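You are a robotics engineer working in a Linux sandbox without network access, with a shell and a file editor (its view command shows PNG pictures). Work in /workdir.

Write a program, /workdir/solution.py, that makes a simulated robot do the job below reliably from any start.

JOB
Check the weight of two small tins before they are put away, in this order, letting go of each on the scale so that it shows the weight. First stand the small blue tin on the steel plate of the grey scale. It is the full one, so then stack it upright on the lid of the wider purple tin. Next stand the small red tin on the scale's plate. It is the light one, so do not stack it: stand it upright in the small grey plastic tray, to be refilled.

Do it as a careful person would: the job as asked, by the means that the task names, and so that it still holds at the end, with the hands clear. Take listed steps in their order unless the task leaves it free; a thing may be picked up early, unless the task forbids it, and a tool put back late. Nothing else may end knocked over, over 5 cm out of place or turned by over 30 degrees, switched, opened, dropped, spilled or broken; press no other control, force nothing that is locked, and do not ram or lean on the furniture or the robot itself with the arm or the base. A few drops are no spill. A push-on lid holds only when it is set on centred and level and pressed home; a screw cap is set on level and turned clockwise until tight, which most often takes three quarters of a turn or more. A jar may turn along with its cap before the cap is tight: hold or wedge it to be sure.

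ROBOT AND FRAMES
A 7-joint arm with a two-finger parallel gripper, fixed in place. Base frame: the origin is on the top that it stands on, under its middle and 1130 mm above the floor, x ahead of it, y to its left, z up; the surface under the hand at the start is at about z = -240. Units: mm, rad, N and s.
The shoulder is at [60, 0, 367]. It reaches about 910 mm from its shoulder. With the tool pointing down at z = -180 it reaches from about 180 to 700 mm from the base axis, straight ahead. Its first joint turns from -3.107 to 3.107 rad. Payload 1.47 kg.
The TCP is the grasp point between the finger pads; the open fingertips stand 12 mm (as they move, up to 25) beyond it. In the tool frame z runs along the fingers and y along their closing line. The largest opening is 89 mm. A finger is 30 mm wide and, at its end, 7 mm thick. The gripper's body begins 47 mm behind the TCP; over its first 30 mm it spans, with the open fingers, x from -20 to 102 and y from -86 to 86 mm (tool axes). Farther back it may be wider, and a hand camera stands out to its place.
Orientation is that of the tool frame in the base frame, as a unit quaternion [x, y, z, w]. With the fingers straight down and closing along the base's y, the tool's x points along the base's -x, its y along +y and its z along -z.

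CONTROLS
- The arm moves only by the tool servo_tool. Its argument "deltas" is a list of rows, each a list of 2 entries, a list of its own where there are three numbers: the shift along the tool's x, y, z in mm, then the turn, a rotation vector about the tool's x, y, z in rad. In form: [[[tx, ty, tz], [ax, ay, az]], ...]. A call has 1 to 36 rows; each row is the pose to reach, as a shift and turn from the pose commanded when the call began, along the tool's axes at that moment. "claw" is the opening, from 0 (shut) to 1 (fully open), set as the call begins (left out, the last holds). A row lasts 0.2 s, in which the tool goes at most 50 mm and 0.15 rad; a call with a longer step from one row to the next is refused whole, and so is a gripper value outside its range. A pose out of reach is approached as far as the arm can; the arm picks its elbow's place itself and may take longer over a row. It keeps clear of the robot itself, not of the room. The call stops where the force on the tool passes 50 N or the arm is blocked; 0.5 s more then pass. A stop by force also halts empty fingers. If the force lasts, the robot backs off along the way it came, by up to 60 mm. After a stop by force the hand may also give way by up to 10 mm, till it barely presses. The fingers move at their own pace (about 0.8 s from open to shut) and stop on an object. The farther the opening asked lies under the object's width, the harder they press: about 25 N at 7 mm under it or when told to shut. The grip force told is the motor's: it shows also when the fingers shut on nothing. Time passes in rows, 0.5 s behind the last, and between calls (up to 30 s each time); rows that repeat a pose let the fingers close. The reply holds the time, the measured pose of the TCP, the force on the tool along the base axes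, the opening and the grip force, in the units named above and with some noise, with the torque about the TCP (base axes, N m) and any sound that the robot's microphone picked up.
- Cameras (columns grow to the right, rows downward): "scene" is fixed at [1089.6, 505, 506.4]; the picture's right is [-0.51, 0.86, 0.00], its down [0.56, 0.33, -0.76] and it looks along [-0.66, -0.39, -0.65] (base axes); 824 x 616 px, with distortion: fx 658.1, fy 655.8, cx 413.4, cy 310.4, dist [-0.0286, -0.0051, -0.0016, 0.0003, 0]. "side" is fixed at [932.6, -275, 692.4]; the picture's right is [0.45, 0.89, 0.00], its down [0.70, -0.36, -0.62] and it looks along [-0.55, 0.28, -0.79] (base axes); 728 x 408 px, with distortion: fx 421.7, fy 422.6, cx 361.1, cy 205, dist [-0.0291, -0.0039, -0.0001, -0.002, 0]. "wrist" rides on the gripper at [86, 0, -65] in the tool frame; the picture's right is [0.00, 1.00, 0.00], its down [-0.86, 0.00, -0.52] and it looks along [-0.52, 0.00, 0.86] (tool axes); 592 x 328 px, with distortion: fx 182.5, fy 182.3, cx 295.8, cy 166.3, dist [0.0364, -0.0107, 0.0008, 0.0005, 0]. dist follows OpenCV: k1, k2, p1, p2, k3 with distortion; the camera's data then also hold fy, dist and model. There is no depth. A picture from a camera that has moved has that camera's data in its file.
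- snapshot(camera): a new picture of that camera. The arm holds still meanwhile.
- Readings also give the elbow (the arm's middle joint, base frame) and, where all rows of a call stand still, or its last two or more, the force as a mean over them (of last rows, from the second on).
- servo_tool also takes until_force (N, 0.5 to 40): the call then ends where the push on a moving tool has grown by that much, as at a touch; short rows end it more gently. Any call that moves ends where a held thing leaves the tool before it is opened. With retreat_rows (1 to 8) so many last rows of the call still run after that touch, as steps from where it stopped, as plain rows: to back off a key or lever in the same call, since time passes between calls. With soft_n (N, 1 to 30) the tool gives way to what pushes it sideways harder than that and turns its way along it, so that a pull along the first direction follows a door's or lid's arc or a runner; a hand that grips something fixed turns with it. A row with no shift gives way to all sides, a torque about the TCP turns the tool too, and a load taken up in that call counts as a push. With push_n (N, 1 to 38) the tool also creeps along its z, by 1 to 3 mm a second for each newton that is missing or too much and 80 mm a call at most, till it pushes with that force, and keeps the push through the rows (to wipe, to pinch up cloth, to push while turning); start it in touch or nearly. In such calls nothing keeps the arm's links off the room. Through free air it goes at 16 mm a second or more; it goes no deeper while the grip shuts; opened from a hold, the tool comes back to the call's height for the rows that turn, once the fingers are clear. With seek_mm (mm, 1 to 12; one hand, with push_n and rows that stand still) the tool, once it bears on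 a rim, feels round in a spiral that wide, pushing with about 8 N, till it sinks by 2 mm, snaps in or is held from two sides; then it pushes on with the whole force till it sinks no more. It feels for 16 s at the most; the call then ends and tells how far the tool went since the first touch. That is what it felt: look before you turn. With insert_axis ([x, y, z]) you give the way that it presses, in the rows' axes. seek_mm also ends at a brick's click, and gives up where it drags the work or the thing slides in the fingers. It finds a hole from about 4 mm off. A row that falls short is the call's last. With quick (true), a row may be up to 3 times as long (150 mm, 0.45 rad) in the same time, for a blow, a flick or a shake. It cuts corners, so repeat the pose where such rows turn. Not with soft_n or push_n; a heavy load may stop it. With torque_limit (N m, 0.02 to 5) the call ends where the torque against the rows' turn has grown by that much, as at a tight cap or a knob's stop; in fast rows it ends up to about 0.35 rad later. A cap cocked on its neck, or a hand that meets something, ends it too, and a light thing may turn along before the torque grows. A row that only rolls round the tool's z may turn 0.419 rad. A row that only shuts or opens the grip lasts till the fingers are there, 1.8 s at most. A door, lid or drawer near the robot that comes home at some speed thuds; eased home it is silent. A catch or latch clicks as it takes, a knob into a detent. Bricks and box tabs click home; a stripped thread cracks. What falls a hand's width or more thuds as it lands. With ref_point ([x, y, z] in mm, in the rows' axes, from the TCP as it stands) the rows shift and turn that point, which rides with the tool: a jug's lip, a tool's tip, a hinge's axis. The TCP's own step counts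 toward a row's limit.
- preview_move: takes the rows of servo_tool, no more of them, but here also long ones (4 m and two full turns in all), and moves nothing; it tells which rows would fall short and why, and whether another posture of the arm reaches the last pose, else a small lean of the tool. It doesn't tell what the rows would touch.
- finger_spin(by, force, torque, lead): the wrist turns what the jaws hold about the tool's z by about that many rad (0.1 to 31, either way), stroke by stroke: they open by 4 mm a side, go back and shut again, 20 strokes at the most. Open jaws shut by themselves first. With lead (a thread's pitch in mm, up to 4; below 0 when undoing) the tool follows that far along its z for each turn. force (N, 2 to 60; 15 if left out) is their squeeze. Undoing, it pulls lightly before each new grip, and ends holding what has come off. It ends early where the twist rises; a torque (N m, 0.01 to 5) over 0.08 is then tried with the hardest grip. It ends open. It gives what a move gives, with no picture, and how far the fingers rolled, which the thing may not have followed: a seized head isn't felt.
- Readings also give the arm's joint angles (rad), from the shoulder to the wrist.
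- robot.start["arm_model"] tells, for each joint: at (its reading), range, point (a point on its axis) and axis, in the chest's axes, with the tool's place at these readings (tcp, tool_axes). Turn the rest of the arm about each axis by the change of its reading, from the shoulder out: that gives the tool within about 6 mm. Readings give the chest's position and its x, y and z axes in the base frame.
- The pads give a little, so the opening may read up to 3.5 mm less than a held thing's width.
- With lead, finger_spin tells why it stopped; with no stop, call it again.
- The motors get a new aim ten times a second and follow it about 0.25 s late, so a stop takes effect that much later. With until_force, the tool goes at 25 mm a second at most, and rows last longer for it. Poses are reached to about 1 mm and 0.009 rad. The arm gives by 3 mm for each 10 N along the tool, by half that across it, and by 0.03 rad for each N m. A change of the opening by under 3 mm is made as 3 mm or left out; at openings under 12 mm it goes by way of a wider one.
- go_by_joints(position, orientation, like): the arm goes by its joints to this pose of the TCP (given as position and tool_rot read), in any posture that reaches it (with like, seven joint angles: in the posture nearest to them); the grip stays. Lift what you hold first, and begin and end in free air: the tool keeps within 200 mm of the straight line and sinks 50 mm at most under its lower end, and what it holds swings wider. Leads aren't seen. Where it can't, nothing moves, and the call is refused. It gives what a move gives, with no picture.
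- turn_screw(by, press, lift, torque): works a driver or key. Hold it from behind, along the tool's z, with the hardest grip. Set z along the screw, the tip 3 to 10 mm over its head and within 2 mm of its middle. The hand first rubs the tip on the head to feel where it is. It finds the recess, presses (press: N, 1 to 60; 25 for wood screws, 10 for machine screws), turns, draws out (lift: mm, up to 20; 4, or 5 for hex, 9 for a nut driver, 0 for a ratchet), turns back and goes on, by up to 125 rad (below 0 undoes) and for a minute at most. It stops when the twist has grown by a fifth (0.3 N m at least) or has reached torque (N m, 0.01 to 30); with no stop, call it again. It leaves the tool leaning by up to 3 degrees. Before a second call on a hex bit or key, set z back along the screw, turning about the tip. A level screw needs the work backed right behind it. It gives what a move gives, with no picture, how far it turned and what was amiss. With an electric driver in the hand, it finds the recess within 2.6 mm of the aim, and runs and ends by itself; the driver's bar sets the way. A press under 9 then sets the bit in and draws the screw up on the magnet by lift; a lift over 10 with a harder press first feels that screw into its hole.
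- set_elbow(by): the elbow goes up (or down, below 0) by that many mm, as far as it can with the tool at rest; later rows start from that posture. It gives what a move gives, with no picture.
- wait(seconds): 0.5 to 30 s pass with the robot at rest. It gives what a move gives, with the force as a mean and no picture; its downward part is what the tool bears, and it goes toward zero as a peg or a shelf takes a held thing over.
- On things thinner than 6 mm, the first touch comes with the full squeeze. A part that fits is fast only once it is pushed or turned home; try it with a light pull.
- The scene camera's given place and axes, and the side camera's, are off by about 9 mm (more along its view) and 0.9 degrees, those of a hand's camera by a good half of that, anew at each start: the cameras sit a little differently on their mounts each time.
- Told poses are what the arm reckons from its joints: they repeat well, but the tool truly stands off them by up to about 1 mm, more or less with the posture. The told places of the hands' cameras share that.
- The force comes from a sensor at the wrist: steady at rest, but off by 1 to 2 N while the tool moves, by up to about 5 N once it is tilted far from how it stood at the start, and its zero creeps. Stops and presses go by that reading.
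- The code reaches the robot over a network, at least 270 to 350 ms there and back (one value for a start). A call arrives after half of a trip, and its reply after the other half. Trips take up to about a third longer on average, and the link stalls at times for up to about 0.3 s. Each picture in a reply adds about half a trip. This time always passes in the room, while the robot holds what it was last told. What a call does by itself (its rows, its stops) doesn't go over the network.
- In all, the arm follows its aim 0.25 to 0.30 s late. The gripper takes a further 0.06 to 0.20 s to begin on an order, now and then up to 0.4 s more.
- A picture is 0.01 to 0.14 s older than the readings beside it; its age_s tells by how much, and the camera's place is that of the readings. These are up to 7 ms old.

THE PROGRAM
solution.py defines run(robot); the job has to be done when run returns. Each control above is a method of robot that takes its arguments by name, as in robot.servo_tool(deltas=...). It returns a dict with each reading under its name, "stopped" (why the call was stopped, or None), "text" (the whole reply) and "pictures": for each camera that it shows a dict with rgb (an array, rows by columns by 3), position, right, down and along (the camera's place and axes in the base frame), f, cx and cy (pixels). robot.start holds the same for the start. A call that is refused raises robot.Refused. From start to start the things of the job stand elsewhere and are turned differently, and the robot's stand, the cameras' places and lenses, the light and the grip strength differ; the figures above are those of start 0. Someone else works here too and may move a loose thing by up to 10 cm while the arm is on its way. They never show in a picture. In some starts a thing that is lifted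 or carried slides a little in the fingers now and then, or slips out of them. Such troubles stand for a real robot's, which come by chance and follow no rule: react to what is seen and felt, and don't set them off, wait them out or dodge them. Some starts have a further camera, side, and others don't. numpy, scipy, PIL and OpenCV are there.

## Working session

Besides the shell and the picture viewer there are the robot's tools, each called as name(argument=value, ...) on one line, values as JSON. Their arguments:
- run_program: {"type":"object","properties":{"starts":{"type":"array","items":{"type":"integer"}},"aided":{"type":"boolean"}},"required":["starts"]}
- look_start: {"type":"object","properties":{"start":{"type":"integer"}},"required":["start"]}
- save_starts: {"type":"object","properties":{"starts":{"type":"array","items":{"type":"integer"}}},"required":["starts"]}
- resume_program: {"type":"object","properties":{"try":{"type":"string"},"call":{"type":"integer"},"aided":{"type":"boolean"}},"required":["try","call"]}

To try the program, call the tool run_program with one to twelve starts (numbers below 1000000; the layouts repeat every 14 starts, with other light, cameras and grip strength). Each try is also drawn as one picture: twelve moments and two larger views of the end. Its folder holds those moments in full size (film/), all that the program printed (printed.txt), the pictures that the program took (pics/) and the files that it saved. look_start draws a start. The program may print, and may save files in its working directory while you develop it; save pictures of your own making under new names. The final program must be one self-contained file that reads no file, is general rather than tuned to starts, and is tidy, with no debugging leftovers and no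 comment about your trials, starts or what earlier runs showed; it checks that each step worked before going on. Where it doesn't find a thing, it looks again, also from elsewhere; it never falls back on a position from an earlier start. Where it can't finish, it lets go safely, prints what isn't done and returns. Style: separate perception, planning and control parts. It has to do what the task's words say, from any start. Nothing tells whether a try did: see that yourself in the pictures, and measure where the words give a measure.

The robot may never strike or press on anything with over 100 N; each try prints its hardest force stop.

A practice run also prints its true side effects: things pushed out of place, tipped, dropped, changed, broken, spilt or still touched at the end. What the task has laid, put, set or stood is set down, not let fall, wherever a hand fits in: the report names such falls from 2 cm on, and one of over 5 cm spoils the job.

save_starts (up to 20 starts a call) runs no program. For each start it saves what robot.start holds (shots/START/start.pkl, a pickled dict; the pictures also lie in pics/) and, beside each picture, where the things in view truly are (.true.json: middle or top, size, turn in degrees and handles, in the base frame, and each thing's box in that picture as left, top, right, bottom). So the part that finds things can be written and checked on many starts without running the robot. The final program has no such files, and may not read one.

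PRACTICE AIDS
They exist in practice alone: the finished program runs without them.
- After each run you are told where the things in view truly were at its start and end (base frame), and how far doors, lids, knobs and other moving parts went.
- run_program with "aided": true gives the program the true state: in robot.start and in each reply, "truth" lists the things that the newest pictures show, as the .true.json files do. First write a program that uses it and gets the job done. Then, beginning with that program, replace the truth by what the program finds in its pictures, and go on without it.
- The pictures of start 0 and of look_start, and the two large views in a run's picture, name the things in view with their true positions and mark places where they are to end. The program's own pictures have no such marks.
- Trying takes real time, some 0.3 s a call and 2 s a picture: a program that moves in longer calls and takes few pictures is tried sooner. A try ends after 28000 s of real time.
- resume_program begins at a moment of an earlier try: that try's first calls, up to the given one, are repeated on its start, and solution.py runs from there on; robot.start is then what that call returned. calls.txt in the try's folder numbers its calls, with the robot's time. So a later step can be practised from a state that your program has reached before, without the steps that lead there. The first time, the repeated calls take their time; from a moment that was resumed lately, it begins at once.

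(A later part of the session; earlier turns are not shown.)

View /workdir/pics/s5089.png

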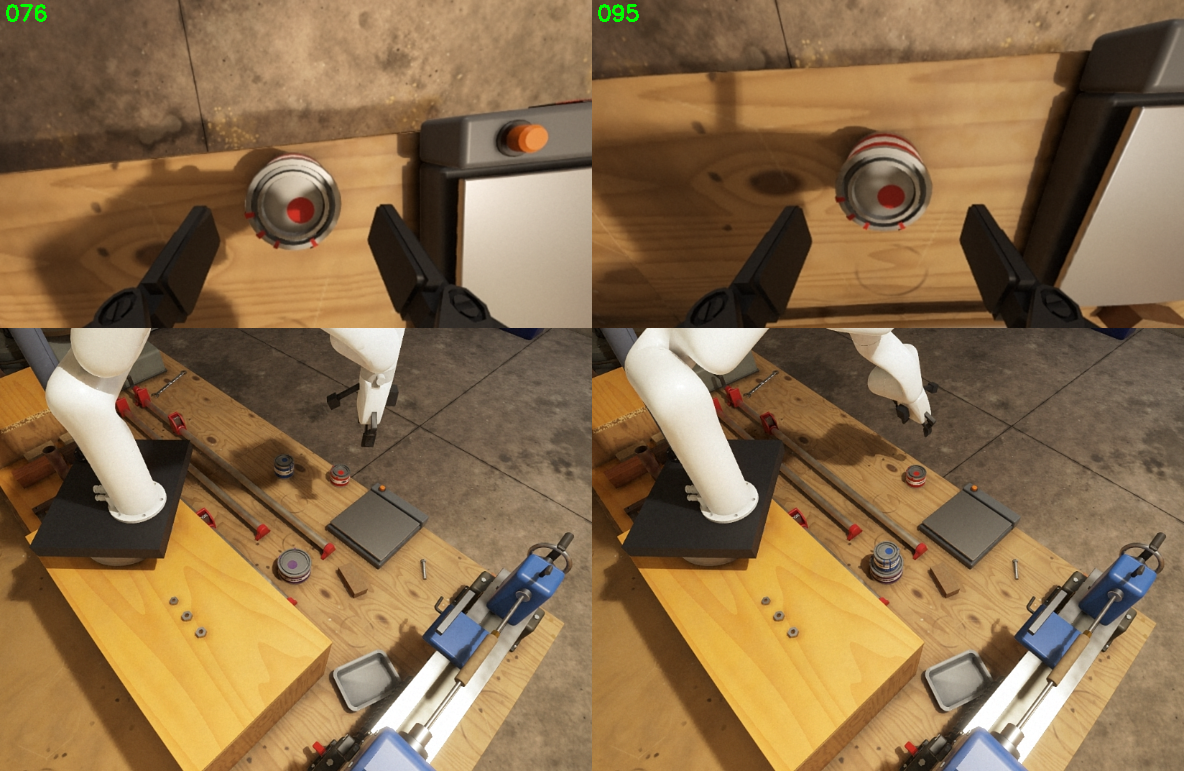

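run_program(starts=[9800,12601,20302,31503,42004,56005,70017])

```text
start 9800: the program ran to its end; ended at 341 s after 139 calls; force stops 0; side effects: none; picture: runs/018_start9800/film.png
truly, at the start (base frame, mm): tin of metal polish middle [343.0, 483.0, -210.0], turned -20.0 degrees; scale pan top [672.0, 191.0, -194.0], turned 135.0 degrees; tin of car wax middle [403.0, 50.0, -215.0], turned -135.0 degrees; tin of valve compound middle [468.0, 386.0, -215.0], turned -149.0 degrees; screw tray top [605.0, -289.0, -236.0], turned 167.0 degrees; scale plate middle [672.0, 191.0, -197.0], slid to 0.4 (shut 0.0, open 8.0); sanding blank middle [587.0, -7.0, -225.0], turned -65.0 degrees; bench scale middle [686.0, 205.0, -216.0], turned 135.0 degrees; tailstock crank middle [985.0, -104.0, 61.0], turned to 0.0 degrees (shut 0.0, open 1440.0); hex bolt middle [813.0, 39.0, -232.0], turned -95.0 degrees; tare button middle [711.0, 336.0, -184.0], slid to -0.0 (shut 0.0, open 6.0)
truly, at the end (base frame, mm): tin of metal polish middle [401.0, 50.0, -160.0], turned -91.0 degrees; scale pan top [672.0, 191.0, -194.0], turned 135.0 degrees; tin of car wax middle [403.0, 50.0, -215.0], turned -135.0 degrees; tin of valve compound middle [606.0, -287.0, -211.0], turned 139.0 degrees; screw tray top [605.0, -289.0, -236.0], turned 167.0 degrees; sanding blank middle [587.0, -7.0, -225.0], turned -65.0 degrees; hex nut middle [226.0, -269.0, 5.0], turned -135.0 degrees; middle pipe clamp tail stop middle [124.0, 180.0, -198.0], slid to 0.0 (shut 0.0, open 540.0); scale plate middle [672.0, 191.0, -197.0], slid to 0.4 (shut 0.0, open 8.0); bench scale middle [686.0, 205.0, -216.0], turned 135.0 degrees
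truly, parts that move: scale plate slides from 0 (shut) to 8 (open) mm: 0.4 at the start, 0.4 to 0.7 on the way, 0.4 at the end; tailstock crank turns from 0 (shut) to 1440 (open) degrees: 0 at the start, 0 to 0 on the way, 0 at the end; tare button slides from 0 (shut) to 6 (open) mm: -0 at the start, -0 to -0 on the way, -0 at the end; lathe mandrel turns from 0 (shut) to 360 (open) degrees: 0 at the start, 0 to 0 on the way, 0 at the end; lathe speed dial turns from 0 (shut) to 180 (open) degrees: 0 at the start, 0 to 0 on the way, 0 at the end; lathe switch turns from 0 (shut) to 50 (open) degrees: -0 at the start, -0 to -0 on the way, -0 at the end; short pipe clamp tail stop slides from 0 (shut) to 370 (open) mm: 0 at the start, 0 to 0 on the way, 0 at the end; middle pipe clamp tail stop slides from 0 (shut) to 540 (open) mm: 0 at the start, 0 to 0 on the way, 0 at the end
Trying again: a move was stopped in row 5: the held thing left the tool; the commanded pose is now the measured one.
Done: the blue tin was stood on the scale.
Trying again: a move was stopped in row 8: the held thing left the tool; the commanded pose is now the measured one.
Done: the blue tin was stood on the purple tin.
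Done: the red tin was stood on the scale.
Done: the red tin was stood on the tray.

start 12601: the program ran to its end; ended at 245 s after 97 calls; force stops 0; side effects: none; picture: runs/018_start12601/film.png
truly, at the start (base frame, mm): tin of metal polish middle [439.0, 467.0, -210.0], turned -146.0 degrees; scale pan top [672.0, 191.0, -194.0], turned 135.0 degrees; tin of car wax middle [429.0, 31.0, -215.0], turned 116.0 degrees; tin of valve compound middle [486.0, 350.0, -215.0], turned -154.0 degrees; screw tray top [600.0, -250.0, -236.0], turned 76.0 degrees; lathe mandrel middle [713.0, -376.0, 50.0], turned to 0.0 degrees (shut 0.0, open 360.0); lathe speed dial middle [515.0, -479.0, 10.0], turned to 0.0 degrees (shut 0.0, open 180.0); screw tray middle [600.0, -250.0, -225.0], turned 76.0 degrees; hex nut middle [226.0, -269.0, 5.0], turned -135.0 degrees; lathe switch middle [475.0, -461.0, -178.0], turned to -0.0 degrees (shut 0.0, open 50.0); sanding blank middle [587.0, -7.0, -225.0], turned -65.0 degrees; tailstock crank middle [985.0, -104.0, 61.0], turned to 0.0 degrees (shut 0.0, open 1440.0); hex nut middle [191.0, -233.0, 5.0], turned -135.0 degrees
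truly, at the end (base frame, mm): tin of metal polish middle [429.0, 31.0, -160.0], turned 167.0 degrees; scale pan top [672.0, 191.0, -194.0], turned 135.0 degrees; tin of car wax middle [429.0, 31.0, -215.0], turned 116.0 degrees; tin of valve compound middle [601.0, -251.0, -211.0], turned 141.0 degrees; screw tray top [600.0, -251.0, -236.0], turned 76.0 degrees; sanding blank middle [587.0, -7.0, -225.0], turned -65.0 degrees; hex nut middle [191.0, -233.0, 5.0], turned -135.0 degrees; hex nut middle [156.0, -198.0, 4.0], turned -135.0 degrees; hex nut middle [226.0, -269.0, 5.0], turned -135.0 degrees; scale plate middle [672.0, 191.0, -197.0], slid to 0.4 (shut 0.0, open 8.0); bench scale middle [686.0, 205.0, -216.0], turned 135.0 degrees; middle pipe clamp tail stop middle [124.0, 180.0, -198.0], slid to 0.0 (shut 0.0, open 540.0); screw tray middle [600.0, -251.0, -225.0], turned 76.0 degrees
truly, parts that move: lathe mandrel turns from 0 (shut) to 360 (open) degrees: 0 at the start, 0 to 0 on the way, 0 at the end; lathe speed dial turns from 0 (shut) to 180 (open) degrees: 0 at the start, 0 to 0 on the way, 0 at the end; lathe switch turns from 0 (shut) to 50 (open) degrees: -0 at the start, -0 to -0 on the way, -0 at the end; tailstock crank turns from 0 (shut) to 1440 (open) degrees: 0 at the start, 0 to 0 on the way, 0 at the end; tare button slides from 0 (shut) to 6 (open) mm: -0 at the start, -0 to -0 on the way, -0 at the end; scale plate slides from 0 (shut) to 8 (open) mm: 0.4 at the start, 0.4 to 0.9 on the way, 0.4 at the end; middle pipe clamp tail stop slides from 0 (shut) to 540 (open) mm: 0 at the start, 0 to 0 on the way, 0 at the end
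Done: the blue tin was stood on the scale.
Done: the blue tin was stood on the purple tin.
Done: the red tin was stood on the scale.
Done: the red tin was stood on the tray.

start 20302: the program ran to its end; ended at 257 s after 97 calls; force stops 0; side effects: none; picture: runs/018_start20302/film.png
truly, at the start (base frame, mm): tin of metal polish middle [528.0, 320.0, -210.0], turned -117.0 degrees; scale pan top [672.0, 191.0, -194.0], turned 135.0 degrees; tin of car wax middle [375.0, 82.0, -215.0], turned 41.0 degrees; tin of valve compound middle [398.0, 398.0, -215.0], turned 138.0 degrees; screw tray top [558.0, -262.0, -236.0], turned -71.0 degrees; hex nut middle [226.0, -269.0, 5.0], turned -135.0 degrees; hex nut middle [191.0, -233.0, 5.0], turned -135.0 degrees; hex nut middle [156.0, -198.0, 4.0], turned -135.0 degrees; lathe speed dial middle [515.0, -479.0, 10.0], turned to 0.0 degrees (shut 0.0, open 180.0); lathe mandrel middle [713.0, -376.0, 50.0], turned to 0.0 degrees (shut 0.0, open 360.0); screw tray middle [558.0, -262.0, -225.0], turned -71.0 degrees; lathe switch middle [475.0, -461.0, -178.0], turned to -0.0 degrees (shut 0.0, open 50.0)
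truly, at the end (base frame, mm): tin of metal polish middle [377.0, 82.0, -160.0], turned -140.0 degrees; scale pan top [672.0, 191.0, -194.0], turned 135.0 degrees; tin of car wax middle [375.0, 82.0, -215.0], turned 41.0 degrees; tin of valve compound middle [561.0, -262.0, -211.0], turned 59.0 degrees; screw tray top [559.0, -263.0, -236.0], turned -71.0 degrees; sanding blank middle [587.0, -7.0, -225.0], turned -65.0 degrees; middle pipe clamp tail stop middle [124.0, 180.0, -198.0], slid to 0.0 (shut 0.0, open 540.0); hex nut middle [156.0, -198.0, 4.0], turned -135.0 degrees; hex nut middle [191.0, -233.0, 5.0], turned -135.0 degrees; hex nut middle [226.0, -269.0, 5.0], turned -135.0 degrees; scale plate middle [672.0, 191.0, -197.0], slid to 0.4 (shut 0.0, open 8.0); bench scale middle [686.0, 205.0, -216.0], turned 135.0 degrees
truly, parts that move: lathe speed dial turns from 0 (shut) to 180 (open) degrees: 0 at the start, 0 to 0 on the way, 0 at the end; lathe mandrel turns from 0 (shut) to 360 (open) degrees: 0 at the start, 0 to 0 on the way, 0 at the end; lathe switch turns from 0 (shut) to 50 (open) degrees: -0 at the start, -0 to -0 on the way, -0 at the end; tare button slides from 0 (shut) to 6 (open) mm: -0 at the start, -0 to -0 on the way, -0 at the end; scale plate slides from 0 (shut) to 8 (open) mm: 0.4 at the start, 0.4 to 0.7 on the way, 0.4 at the end; tailstock crank turns from 0 (shut) to 1440 (open) degrees: 0 at the start, 0 to 0 on the way, 0 at the end; middle pipe clamp tail stop slides from 0 (shut) to 540 (open) mm: 0 at the start, 0 to 0 on the way, 0 at the end; short pipe clamp tail stop slides from 0 (shut) to 370 (open) mm: 0 at the start, 0 to 0 on the way, 0 at the end
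Done: the blue tin was stood on the scale.
Done: the blue tin was stood on the purple tin.
Done: the red tin was stood on the scale.
Done: the red tin was stood on the tray.

start 31503: the program ran to its end; ended at 253 s after 99 calls; force stops 0; side effects: none; picture: runs/018_start31503/film.png
truly, at the start (base frame, mm): tin of metal polish middle [462.0, 449.0, -210.0], turned 7.0 degrees; scale pan top [672.0, 262.0, -194.0], turned 135.0 degrees; tin of car wax middle [403.0, 120.0, -215.0], turned -135.0 degrees; tin of valve compound middle [602.0, 468.0, -215.0], turned 63.0 degrees; screw tray top [571.0, -218.0, -236.0], turned -20.0 degrees; sanding blank middle [587.0, 64.0, -225.0], turned -65.0 degrees; scale plate middle [672.0, 262.0, -197.0], slid to 0.4 (shut 0.0, open 8.0); bench scale middle [686.0, 276.0, -216.0], turned 135.0 degrees; hex nut middle [191.0, -163.0, 5.0], turned -135.0 degrees; hex nut middle [156.0, -127.0, 4.0], turned -135.0 degrees; hex nut middle [226.0, -198.0, 5.0], turned -135.0 degrees
truly, at the end (base frame, mm): tin of metal polish middle [404.0, 120.0, -160.0], turned -22.0 degrees; scale pan top [672.0, 262.0, -194.0], turned 135.0 degrees; tin of car wax middle [403.0, 120.0, -215.0], turned -135.0 degrees; tin of valve compound middle [574.0, -217.0, -211.0], turned -1.0 degrees; screw tray top [572.0, -218.0, -236.0], turned -20.0 degrees; sanding blank middle [587.0, 64.0, -225.0], turned -65.0 degrees; hex nut middle [156.0, -127.0, 4.0], turned -135.0 degrees; hex nut middle [191.0, -163.0, 5.0], turned -135.0 degrees; hex nut middle [226.0, -198.0, 5.0], turned -135.0 degrees; scale plate middle [672.0, 262.0, -197.0], slid to 0.4 (shut 0.0, open 8.0); middle pipe clamp tail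 stop middle [124.0, 251.0, -198.0], slid to 0.0 (shut 0.0, open 540.0); bench scale middle [686.0, 276.0, -216.0], turned 135.0 degrees
truly, parts that move: scale plate slides from 0 (shut) to 8 (open) mm: 0.4 at the start, 0.4 to 0.7 on the way, 0.4 at the end; tare button slides from 0 (shut) to 6 (open) mm: -0 at the start, -0 to -0 on the way, -0 at the end; tailstock crank turns from 0 (shut) to 1440 (open) degrees: 0 at the start, 0 to 0 on the way, 0 at the end; lathe mandrel turns from 0 (shut) to 360 (open) degrees: 0 at the start, 0 to 0 on the way, 0 at the end; lathe speed dial turns from 0 (shut) to 180 (open) degrees: 0 at the start, 0 to 0 on the way, 0 at the end; lathe switch turns from 0 (shut) to 50 (open) degrees: -0 at the start, -0 to -0 on the way, -0 at the end; middle pipe clamp tail stop slides from 0 (shut) to 540 (open) mm: 0 at the start, 0 to 0 on the way, 0 at the end
Done: the blue tin was stood on the scale.
Done: the blue tin was stood on the purple tin.
Done: the red tin was stood on the scale.
Done: the red tin was stood on the tray.

start 42004: the program ran to its end; ended at 236 s after 93 calls; force stops 0; side effects: none; picture: runs/018_start42004/film.png
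truly, at the start (base frame, mm): tin of metal polish middle [414.0, 501.0, -210.0], turned -89.0 degrees; scale pan top [672.0, 262.0, -194.0], turned 135.0 degrees; tin of car wax middle [403.0, 120.0, -215.0], turned -135.0 degrees; tin of valve compound middle [585.0, 460.0, -215.0], turned 50.0 degrees; screw tray top [690.0, -41.0, -236.0], turned 71.0 degrees; middle pipe clamp tail stop middle [124.0, 251.0, -198.0], slid to 0.0 (shut 0.0, open 540.0); middle pipe clamp middle [32.0, 343.0, -201.0], turned -45.0 degrees
truly, at the end (base frame, mm): tin of metal polish middle [403.0, 120.0, -160.0], turned -125.0 degrees; scale pan top [672.0, 262.0, -194.0], turned 135.0 degrees; tin of car wax middle [403.0, 120.0, -215.0], turned -135.0 degrees; tin of valve compound middle [690.0, -42.0, -211.0], turned 5.0 degrees; screw tray top [691.0, -41.0, -236.0], turned 71.0 degrees; sanding blank middle [587.0, 64.0, -225.0], turned -65.0 degrees; hex nut middle [156.0, -127.0, 4.0], turned -135.0 degrees; hex nut middle [191.0, -163.0, 5.0], turned -135.0 degrees; hex nut middle [226.0, -198.0, 5.0], turned -135.0 degrees; scale plate middle [672.0, 262.0, -197.0], slid to 0.4 (shut 0.0, open 8.0); middle pipe clamp tail stop middle [124.0, 251.0, -198.0], slid to 0.0 (shut 0.0, open 540.0); bench scale middle [686.0, 276.0, -216.0], turned 135.0 degrees; screw tray middle [691.0, -41.0, -225.0], turned 71.0 degrees
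truly, parts that move: middle pipe clamp tail stop slides from 0 (shut) to 540 (open) mm: 0 at the start, 0 to 0 on the way, 0 at the end; tare button slides from 0 (shut) to 6 (open) mm: -0 at the start, -0 to -0 on the way, -0 at the end; scale plate slides from 0 (shut) to 8 (open) mm: 0.4 at the start, 0.4 to 0.7 on the way, 0.4 at the end; tailstock crank turns from 0 (shut) to 1440 (open) degrees: 0 at the start, 0 to 0 on the way, 0 at the end; lathe mandrel turns from 0 (shut) to 360 (open) degrees: 0 at the start, 0 to 0 on the way, 0 at the end; lathe speed dial turns from 0 (shut) to 180 (open) degrees: 0 at the start, 0 to 0 on the way, 0 at the end; lathe switch turns from 0 (shut) to 50 (open) degrees: -0 at the start, -0 to -0 on the way, -0 at the end; short pipe clamp tail stop slides from 0 (shut) to 370 (open) mm: 0 at the start, 0 to 0 on the way, 0 at the end
Done: the blue tin was stood on the scale.
Done: the blue tin was stood on the purple tin.
Done: the red tin was stood on the scale.
Done: the red tin was stood on the tray.

start 56005: the program ran to its end; ended at 244 s after 97 calls; force stops 0; side effects: none; picture: runs/018_start56005/film.png
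truly, at the start (base frame, mm): tin of metal polish middle [481.0, 279.0, -210.0], turned 105.0 degrees; scale pan top [672.0, 191.0, -194.0], turned 135.0 degrees; tin of car wax middle [403.0, 50.0, -215.0], turned -135.0 degrees; tin of valve compound middle [435.0, 438.0, -215.0], turned 64.0 degrees; screw tray top [595.0, -214.0, -236.0], turned -130.0 degrees; scale plate middle [672.0, 191.0, -197.0], slid to 0.4 (shut 0.0, open 8.0); sanding blank middle [587.0, -7.0, -225.0], turned -65.0 degrees; bench scale middle [686.0, 205.0, -216.0], turned 135.0 degrees; tare button middle [711.0, 336.0, -184.0], slid to -0.0 (shut 0.0, open 6.0)
truly, at the end (base frame, mm): tin of metal polish middle [404.0, 48.0, -160.0], turned 72.0 degrees; scale pan top [672.0, 191.0, -194.0], turned 135.0 degrees; tin of car wax middle [403.0, 50.0, -215.0], turned -135.0 degrees; tin of valve compound middle [594.0, -214.0, -211.0], turned -8.0 degrees; screw tray top [595.0, -214.0, -236.0], turned -130.0 degrees; sanding blank middle [587.0, -7.0, -225.0], turned -65.0 degrees; hex nut middle [156.0, -198.0, 4.0], turned -135.0 degrees; hex nut middle [191.0, -233.0, 5.0], turned -135.0 degrees; hex nut middle [226.0, -269.0, 5.0], turned -135.0 degrees; scale plate middle [672.0, 191.0, -197.0], slid to 0.4 (shut 0.0, open 8.0); middle pipe clamp tail stop middle [124.0, 180.0, -198.0], slid to 0.0 (shut 0.0, open 540.0); screw tray middle [595.0, -214.0, -225.0], turned -130.0 degrees; bench scale middle [686.0, 205.0, -216.0], turned 135.0 degrees
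truly, parts that move: scale plate slides from 0 (shut) to 8 (open) mm: 0.4 at the start, 0.4 to 0.7 on the way, 0.4 at the end; tare button slides from 0 (shut) to 6 (open) mm: -0 at the start, -0 to -0 on the way, -0 at the end; tailstock crank turns from 0 (shut) to 1440 (open) degrees: 0 at the start, 0 to 0 on the way, 0 at the end; lathe mandrel turns from 0 (shut) to 360 (open) degrees: 0 at the start, 0 to 0 on the way, 0 at the end; lathe speed dial turns from 0 (shut) to 180 (open) degrees: 0 at the start, 0 to 0 on the way, 0 at the end; lathe switch turns from 0 (shut) to 50 (open) degrees: -0 at the start, -0 to -0 on the way, -0 at the end; middle pipe clamp tail stop slides from 0 (shut) to 540 (open) mm: 0 at the start, 0 to 0 on the way, 0 at the end
Done: the blue tin was stood on the scale.
Done: the blue tin was stood on the purple tin.
Done: the red tin was stood on the scale.
Done: the red tin was stood on the tray.

start 70017: the program ran to its end; ended at 254 s after 99 calls; force stops 0; side effects: none; picture: runs/018_start70017/film.png
truly, at the start (base frame, mm): tin of metal polish middle [462.0, 449.0, -210.0], turned 7.0 degrees; scale pan top [672.0, 262.0, -194.0], turned 135.0 degrees; tin of car wax middle [403.0, 120.0, -215.0], turned -135.0 degrees; tin of valve compound middle [602.0, 468.0, -215.0], turned 63.0 degrees; screw tray top [571.0, -218.0, -236.0], turned -20.0 degrees; scale plate middle [672.0, 262.0, -197.0], slid to 0.4 (shut 0.0, open 8.0); bench scale middle [686.0, 276.0, -216.0], turned 135.0 degrees; tare button middle [711.0, 407.0, -184.0], slid to -0.0 (shut 0.0, open 6.0); sanding blank middle [587.0, 64.0, -225.0], turned -65.0 degrees; hex bolt middle [813.0, 110.0, -232.0], turned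 -95.0 degrees
truly, at the end (base frame, mm): tin of metal polish middle [404.0, 120.0, -160.0], turned -26.0 degrees; scale pan top [672.0, 262.0, -194.0], turned 135.0 degrees; tin of car wax middle [403.0, 120.0, -215.0], turned -135.0 degrees; tin of valve compound middle [572.0, -218.0, -211.0], turned -1.0 degrees; screw tray top [572.0, -218.0, -236.0], turned -20.0 degrees; sanding blank middle [587.0, 64.0, -225.0], turned -65.0 degrees; hex nut middle [156.0, -127.0, 4.0], turned -135.0 degrees; hex nut middle [191.0, -163.0, 5.0], turned -135.0 degrees; hex nut middle [226.0, -198.0, 5.0], turned -135.0 degrees; scale plate middle [672.0, 262.0, -197.0], slid to 0.4 (shut 0.0, open 8.0); middle pipe clamp tail stop middle [124.0, 251.0, -198.0], slid to 0.0 (shut 0.0, open 540.0); bench scale middle [686.0, 276.0, -216.0], turned 135.0 degrees
truly, parts that move: scale plate slides from 0 (shut) to 8 (open) mm: 0.4 at the start, 0.4 to 0.7 on the way, 0.4 at the end; tare button slides from 0 (shut) to 6 (open) mm: -0 at the start, -0 to -0 on the way, -0 at the end; tailstock crank turns from 0 (shut) to 1440 (open) degrees: 0 at the start, 0 to 0 on the way, 0 at the end; lathe mandrel turns from 0 (shut) to 360 (open) degrees: 0 at the start, 0 to 0 on the way, 0 at the end; lathe speed dial turns from 0 (shut) to 180 (open) degrees: 0 at the start, 0 to 0 on the way, 0 at the end; lathe switch turns from 0 (shut) to 50 (open) degrees: -0 at the start, -0 to -0 on the way, -0 at the end; middle pipe clamp tail stop slides from 0 (shut) to 540 (open) mm: 0 at the start, 0 to 0 on the way, 0 at the end
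Done: the blue tin was stood on the scale.
Done: the blue tin was stood on the purple tin.
Done: the red tin was stood on the scale.
Done: the red tin was stood on the tray.
```

```bash
cd /workdir; cmp solution.py runs/018_start70017/solution.py && cmp solution.py solution_015.py && echo same file; for k in "left the tool" "slid in" "did not get down" "Stopped" "Not done"; do echo "$k: $(cat runs/01[5-8]_start*/printed.txt | grep -c "$k") times in $(grep -l "$k" runs/01[5-8]_start*/printed.txt | wc -l) tries"; done; echo "tries with a retry: $(grep -l 'Trying again' runs/01[5-8]_start*/printed.txt | wc -l)"; grep -c "^Done" runs/01[5-8]_start*/printed.txt | cut -d: -f2 | sort | uniq -c; tail -20 solution.py
```

```text
same file
left the tool: 11 times in 8 tries
slid in: 2 times in 2 tries
did not get down: 1 times in 1 tries
Stopped: 0 times in 0 tries
Not done: 0 times in 0 tries
tries with a retry: 10
     28 4


def run(robot):
    job, done = Job(robot), 0
    try:
        job.survey()
        for shape, target in STEPS:
            job.transfer(shape, target)
            done += 1
            print(f"Done: the {shape.name} was stood on the {target.name}.")
        job.inspect(BLUE, PURPLE)
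    except Trouble as trouble:
        print(f"Stopped: {trouble}.")
        for shape, target in STEPS[done:] or [(BLUE, PURPLE)]:
            print(f"Not done: standing the {shape.name} on the {target.name}.")
    finally:
        try:
            job.withdraw()
        except Trouble as trouble:
            print(f"The hand could not be withdrawn: {trouble}.")
```

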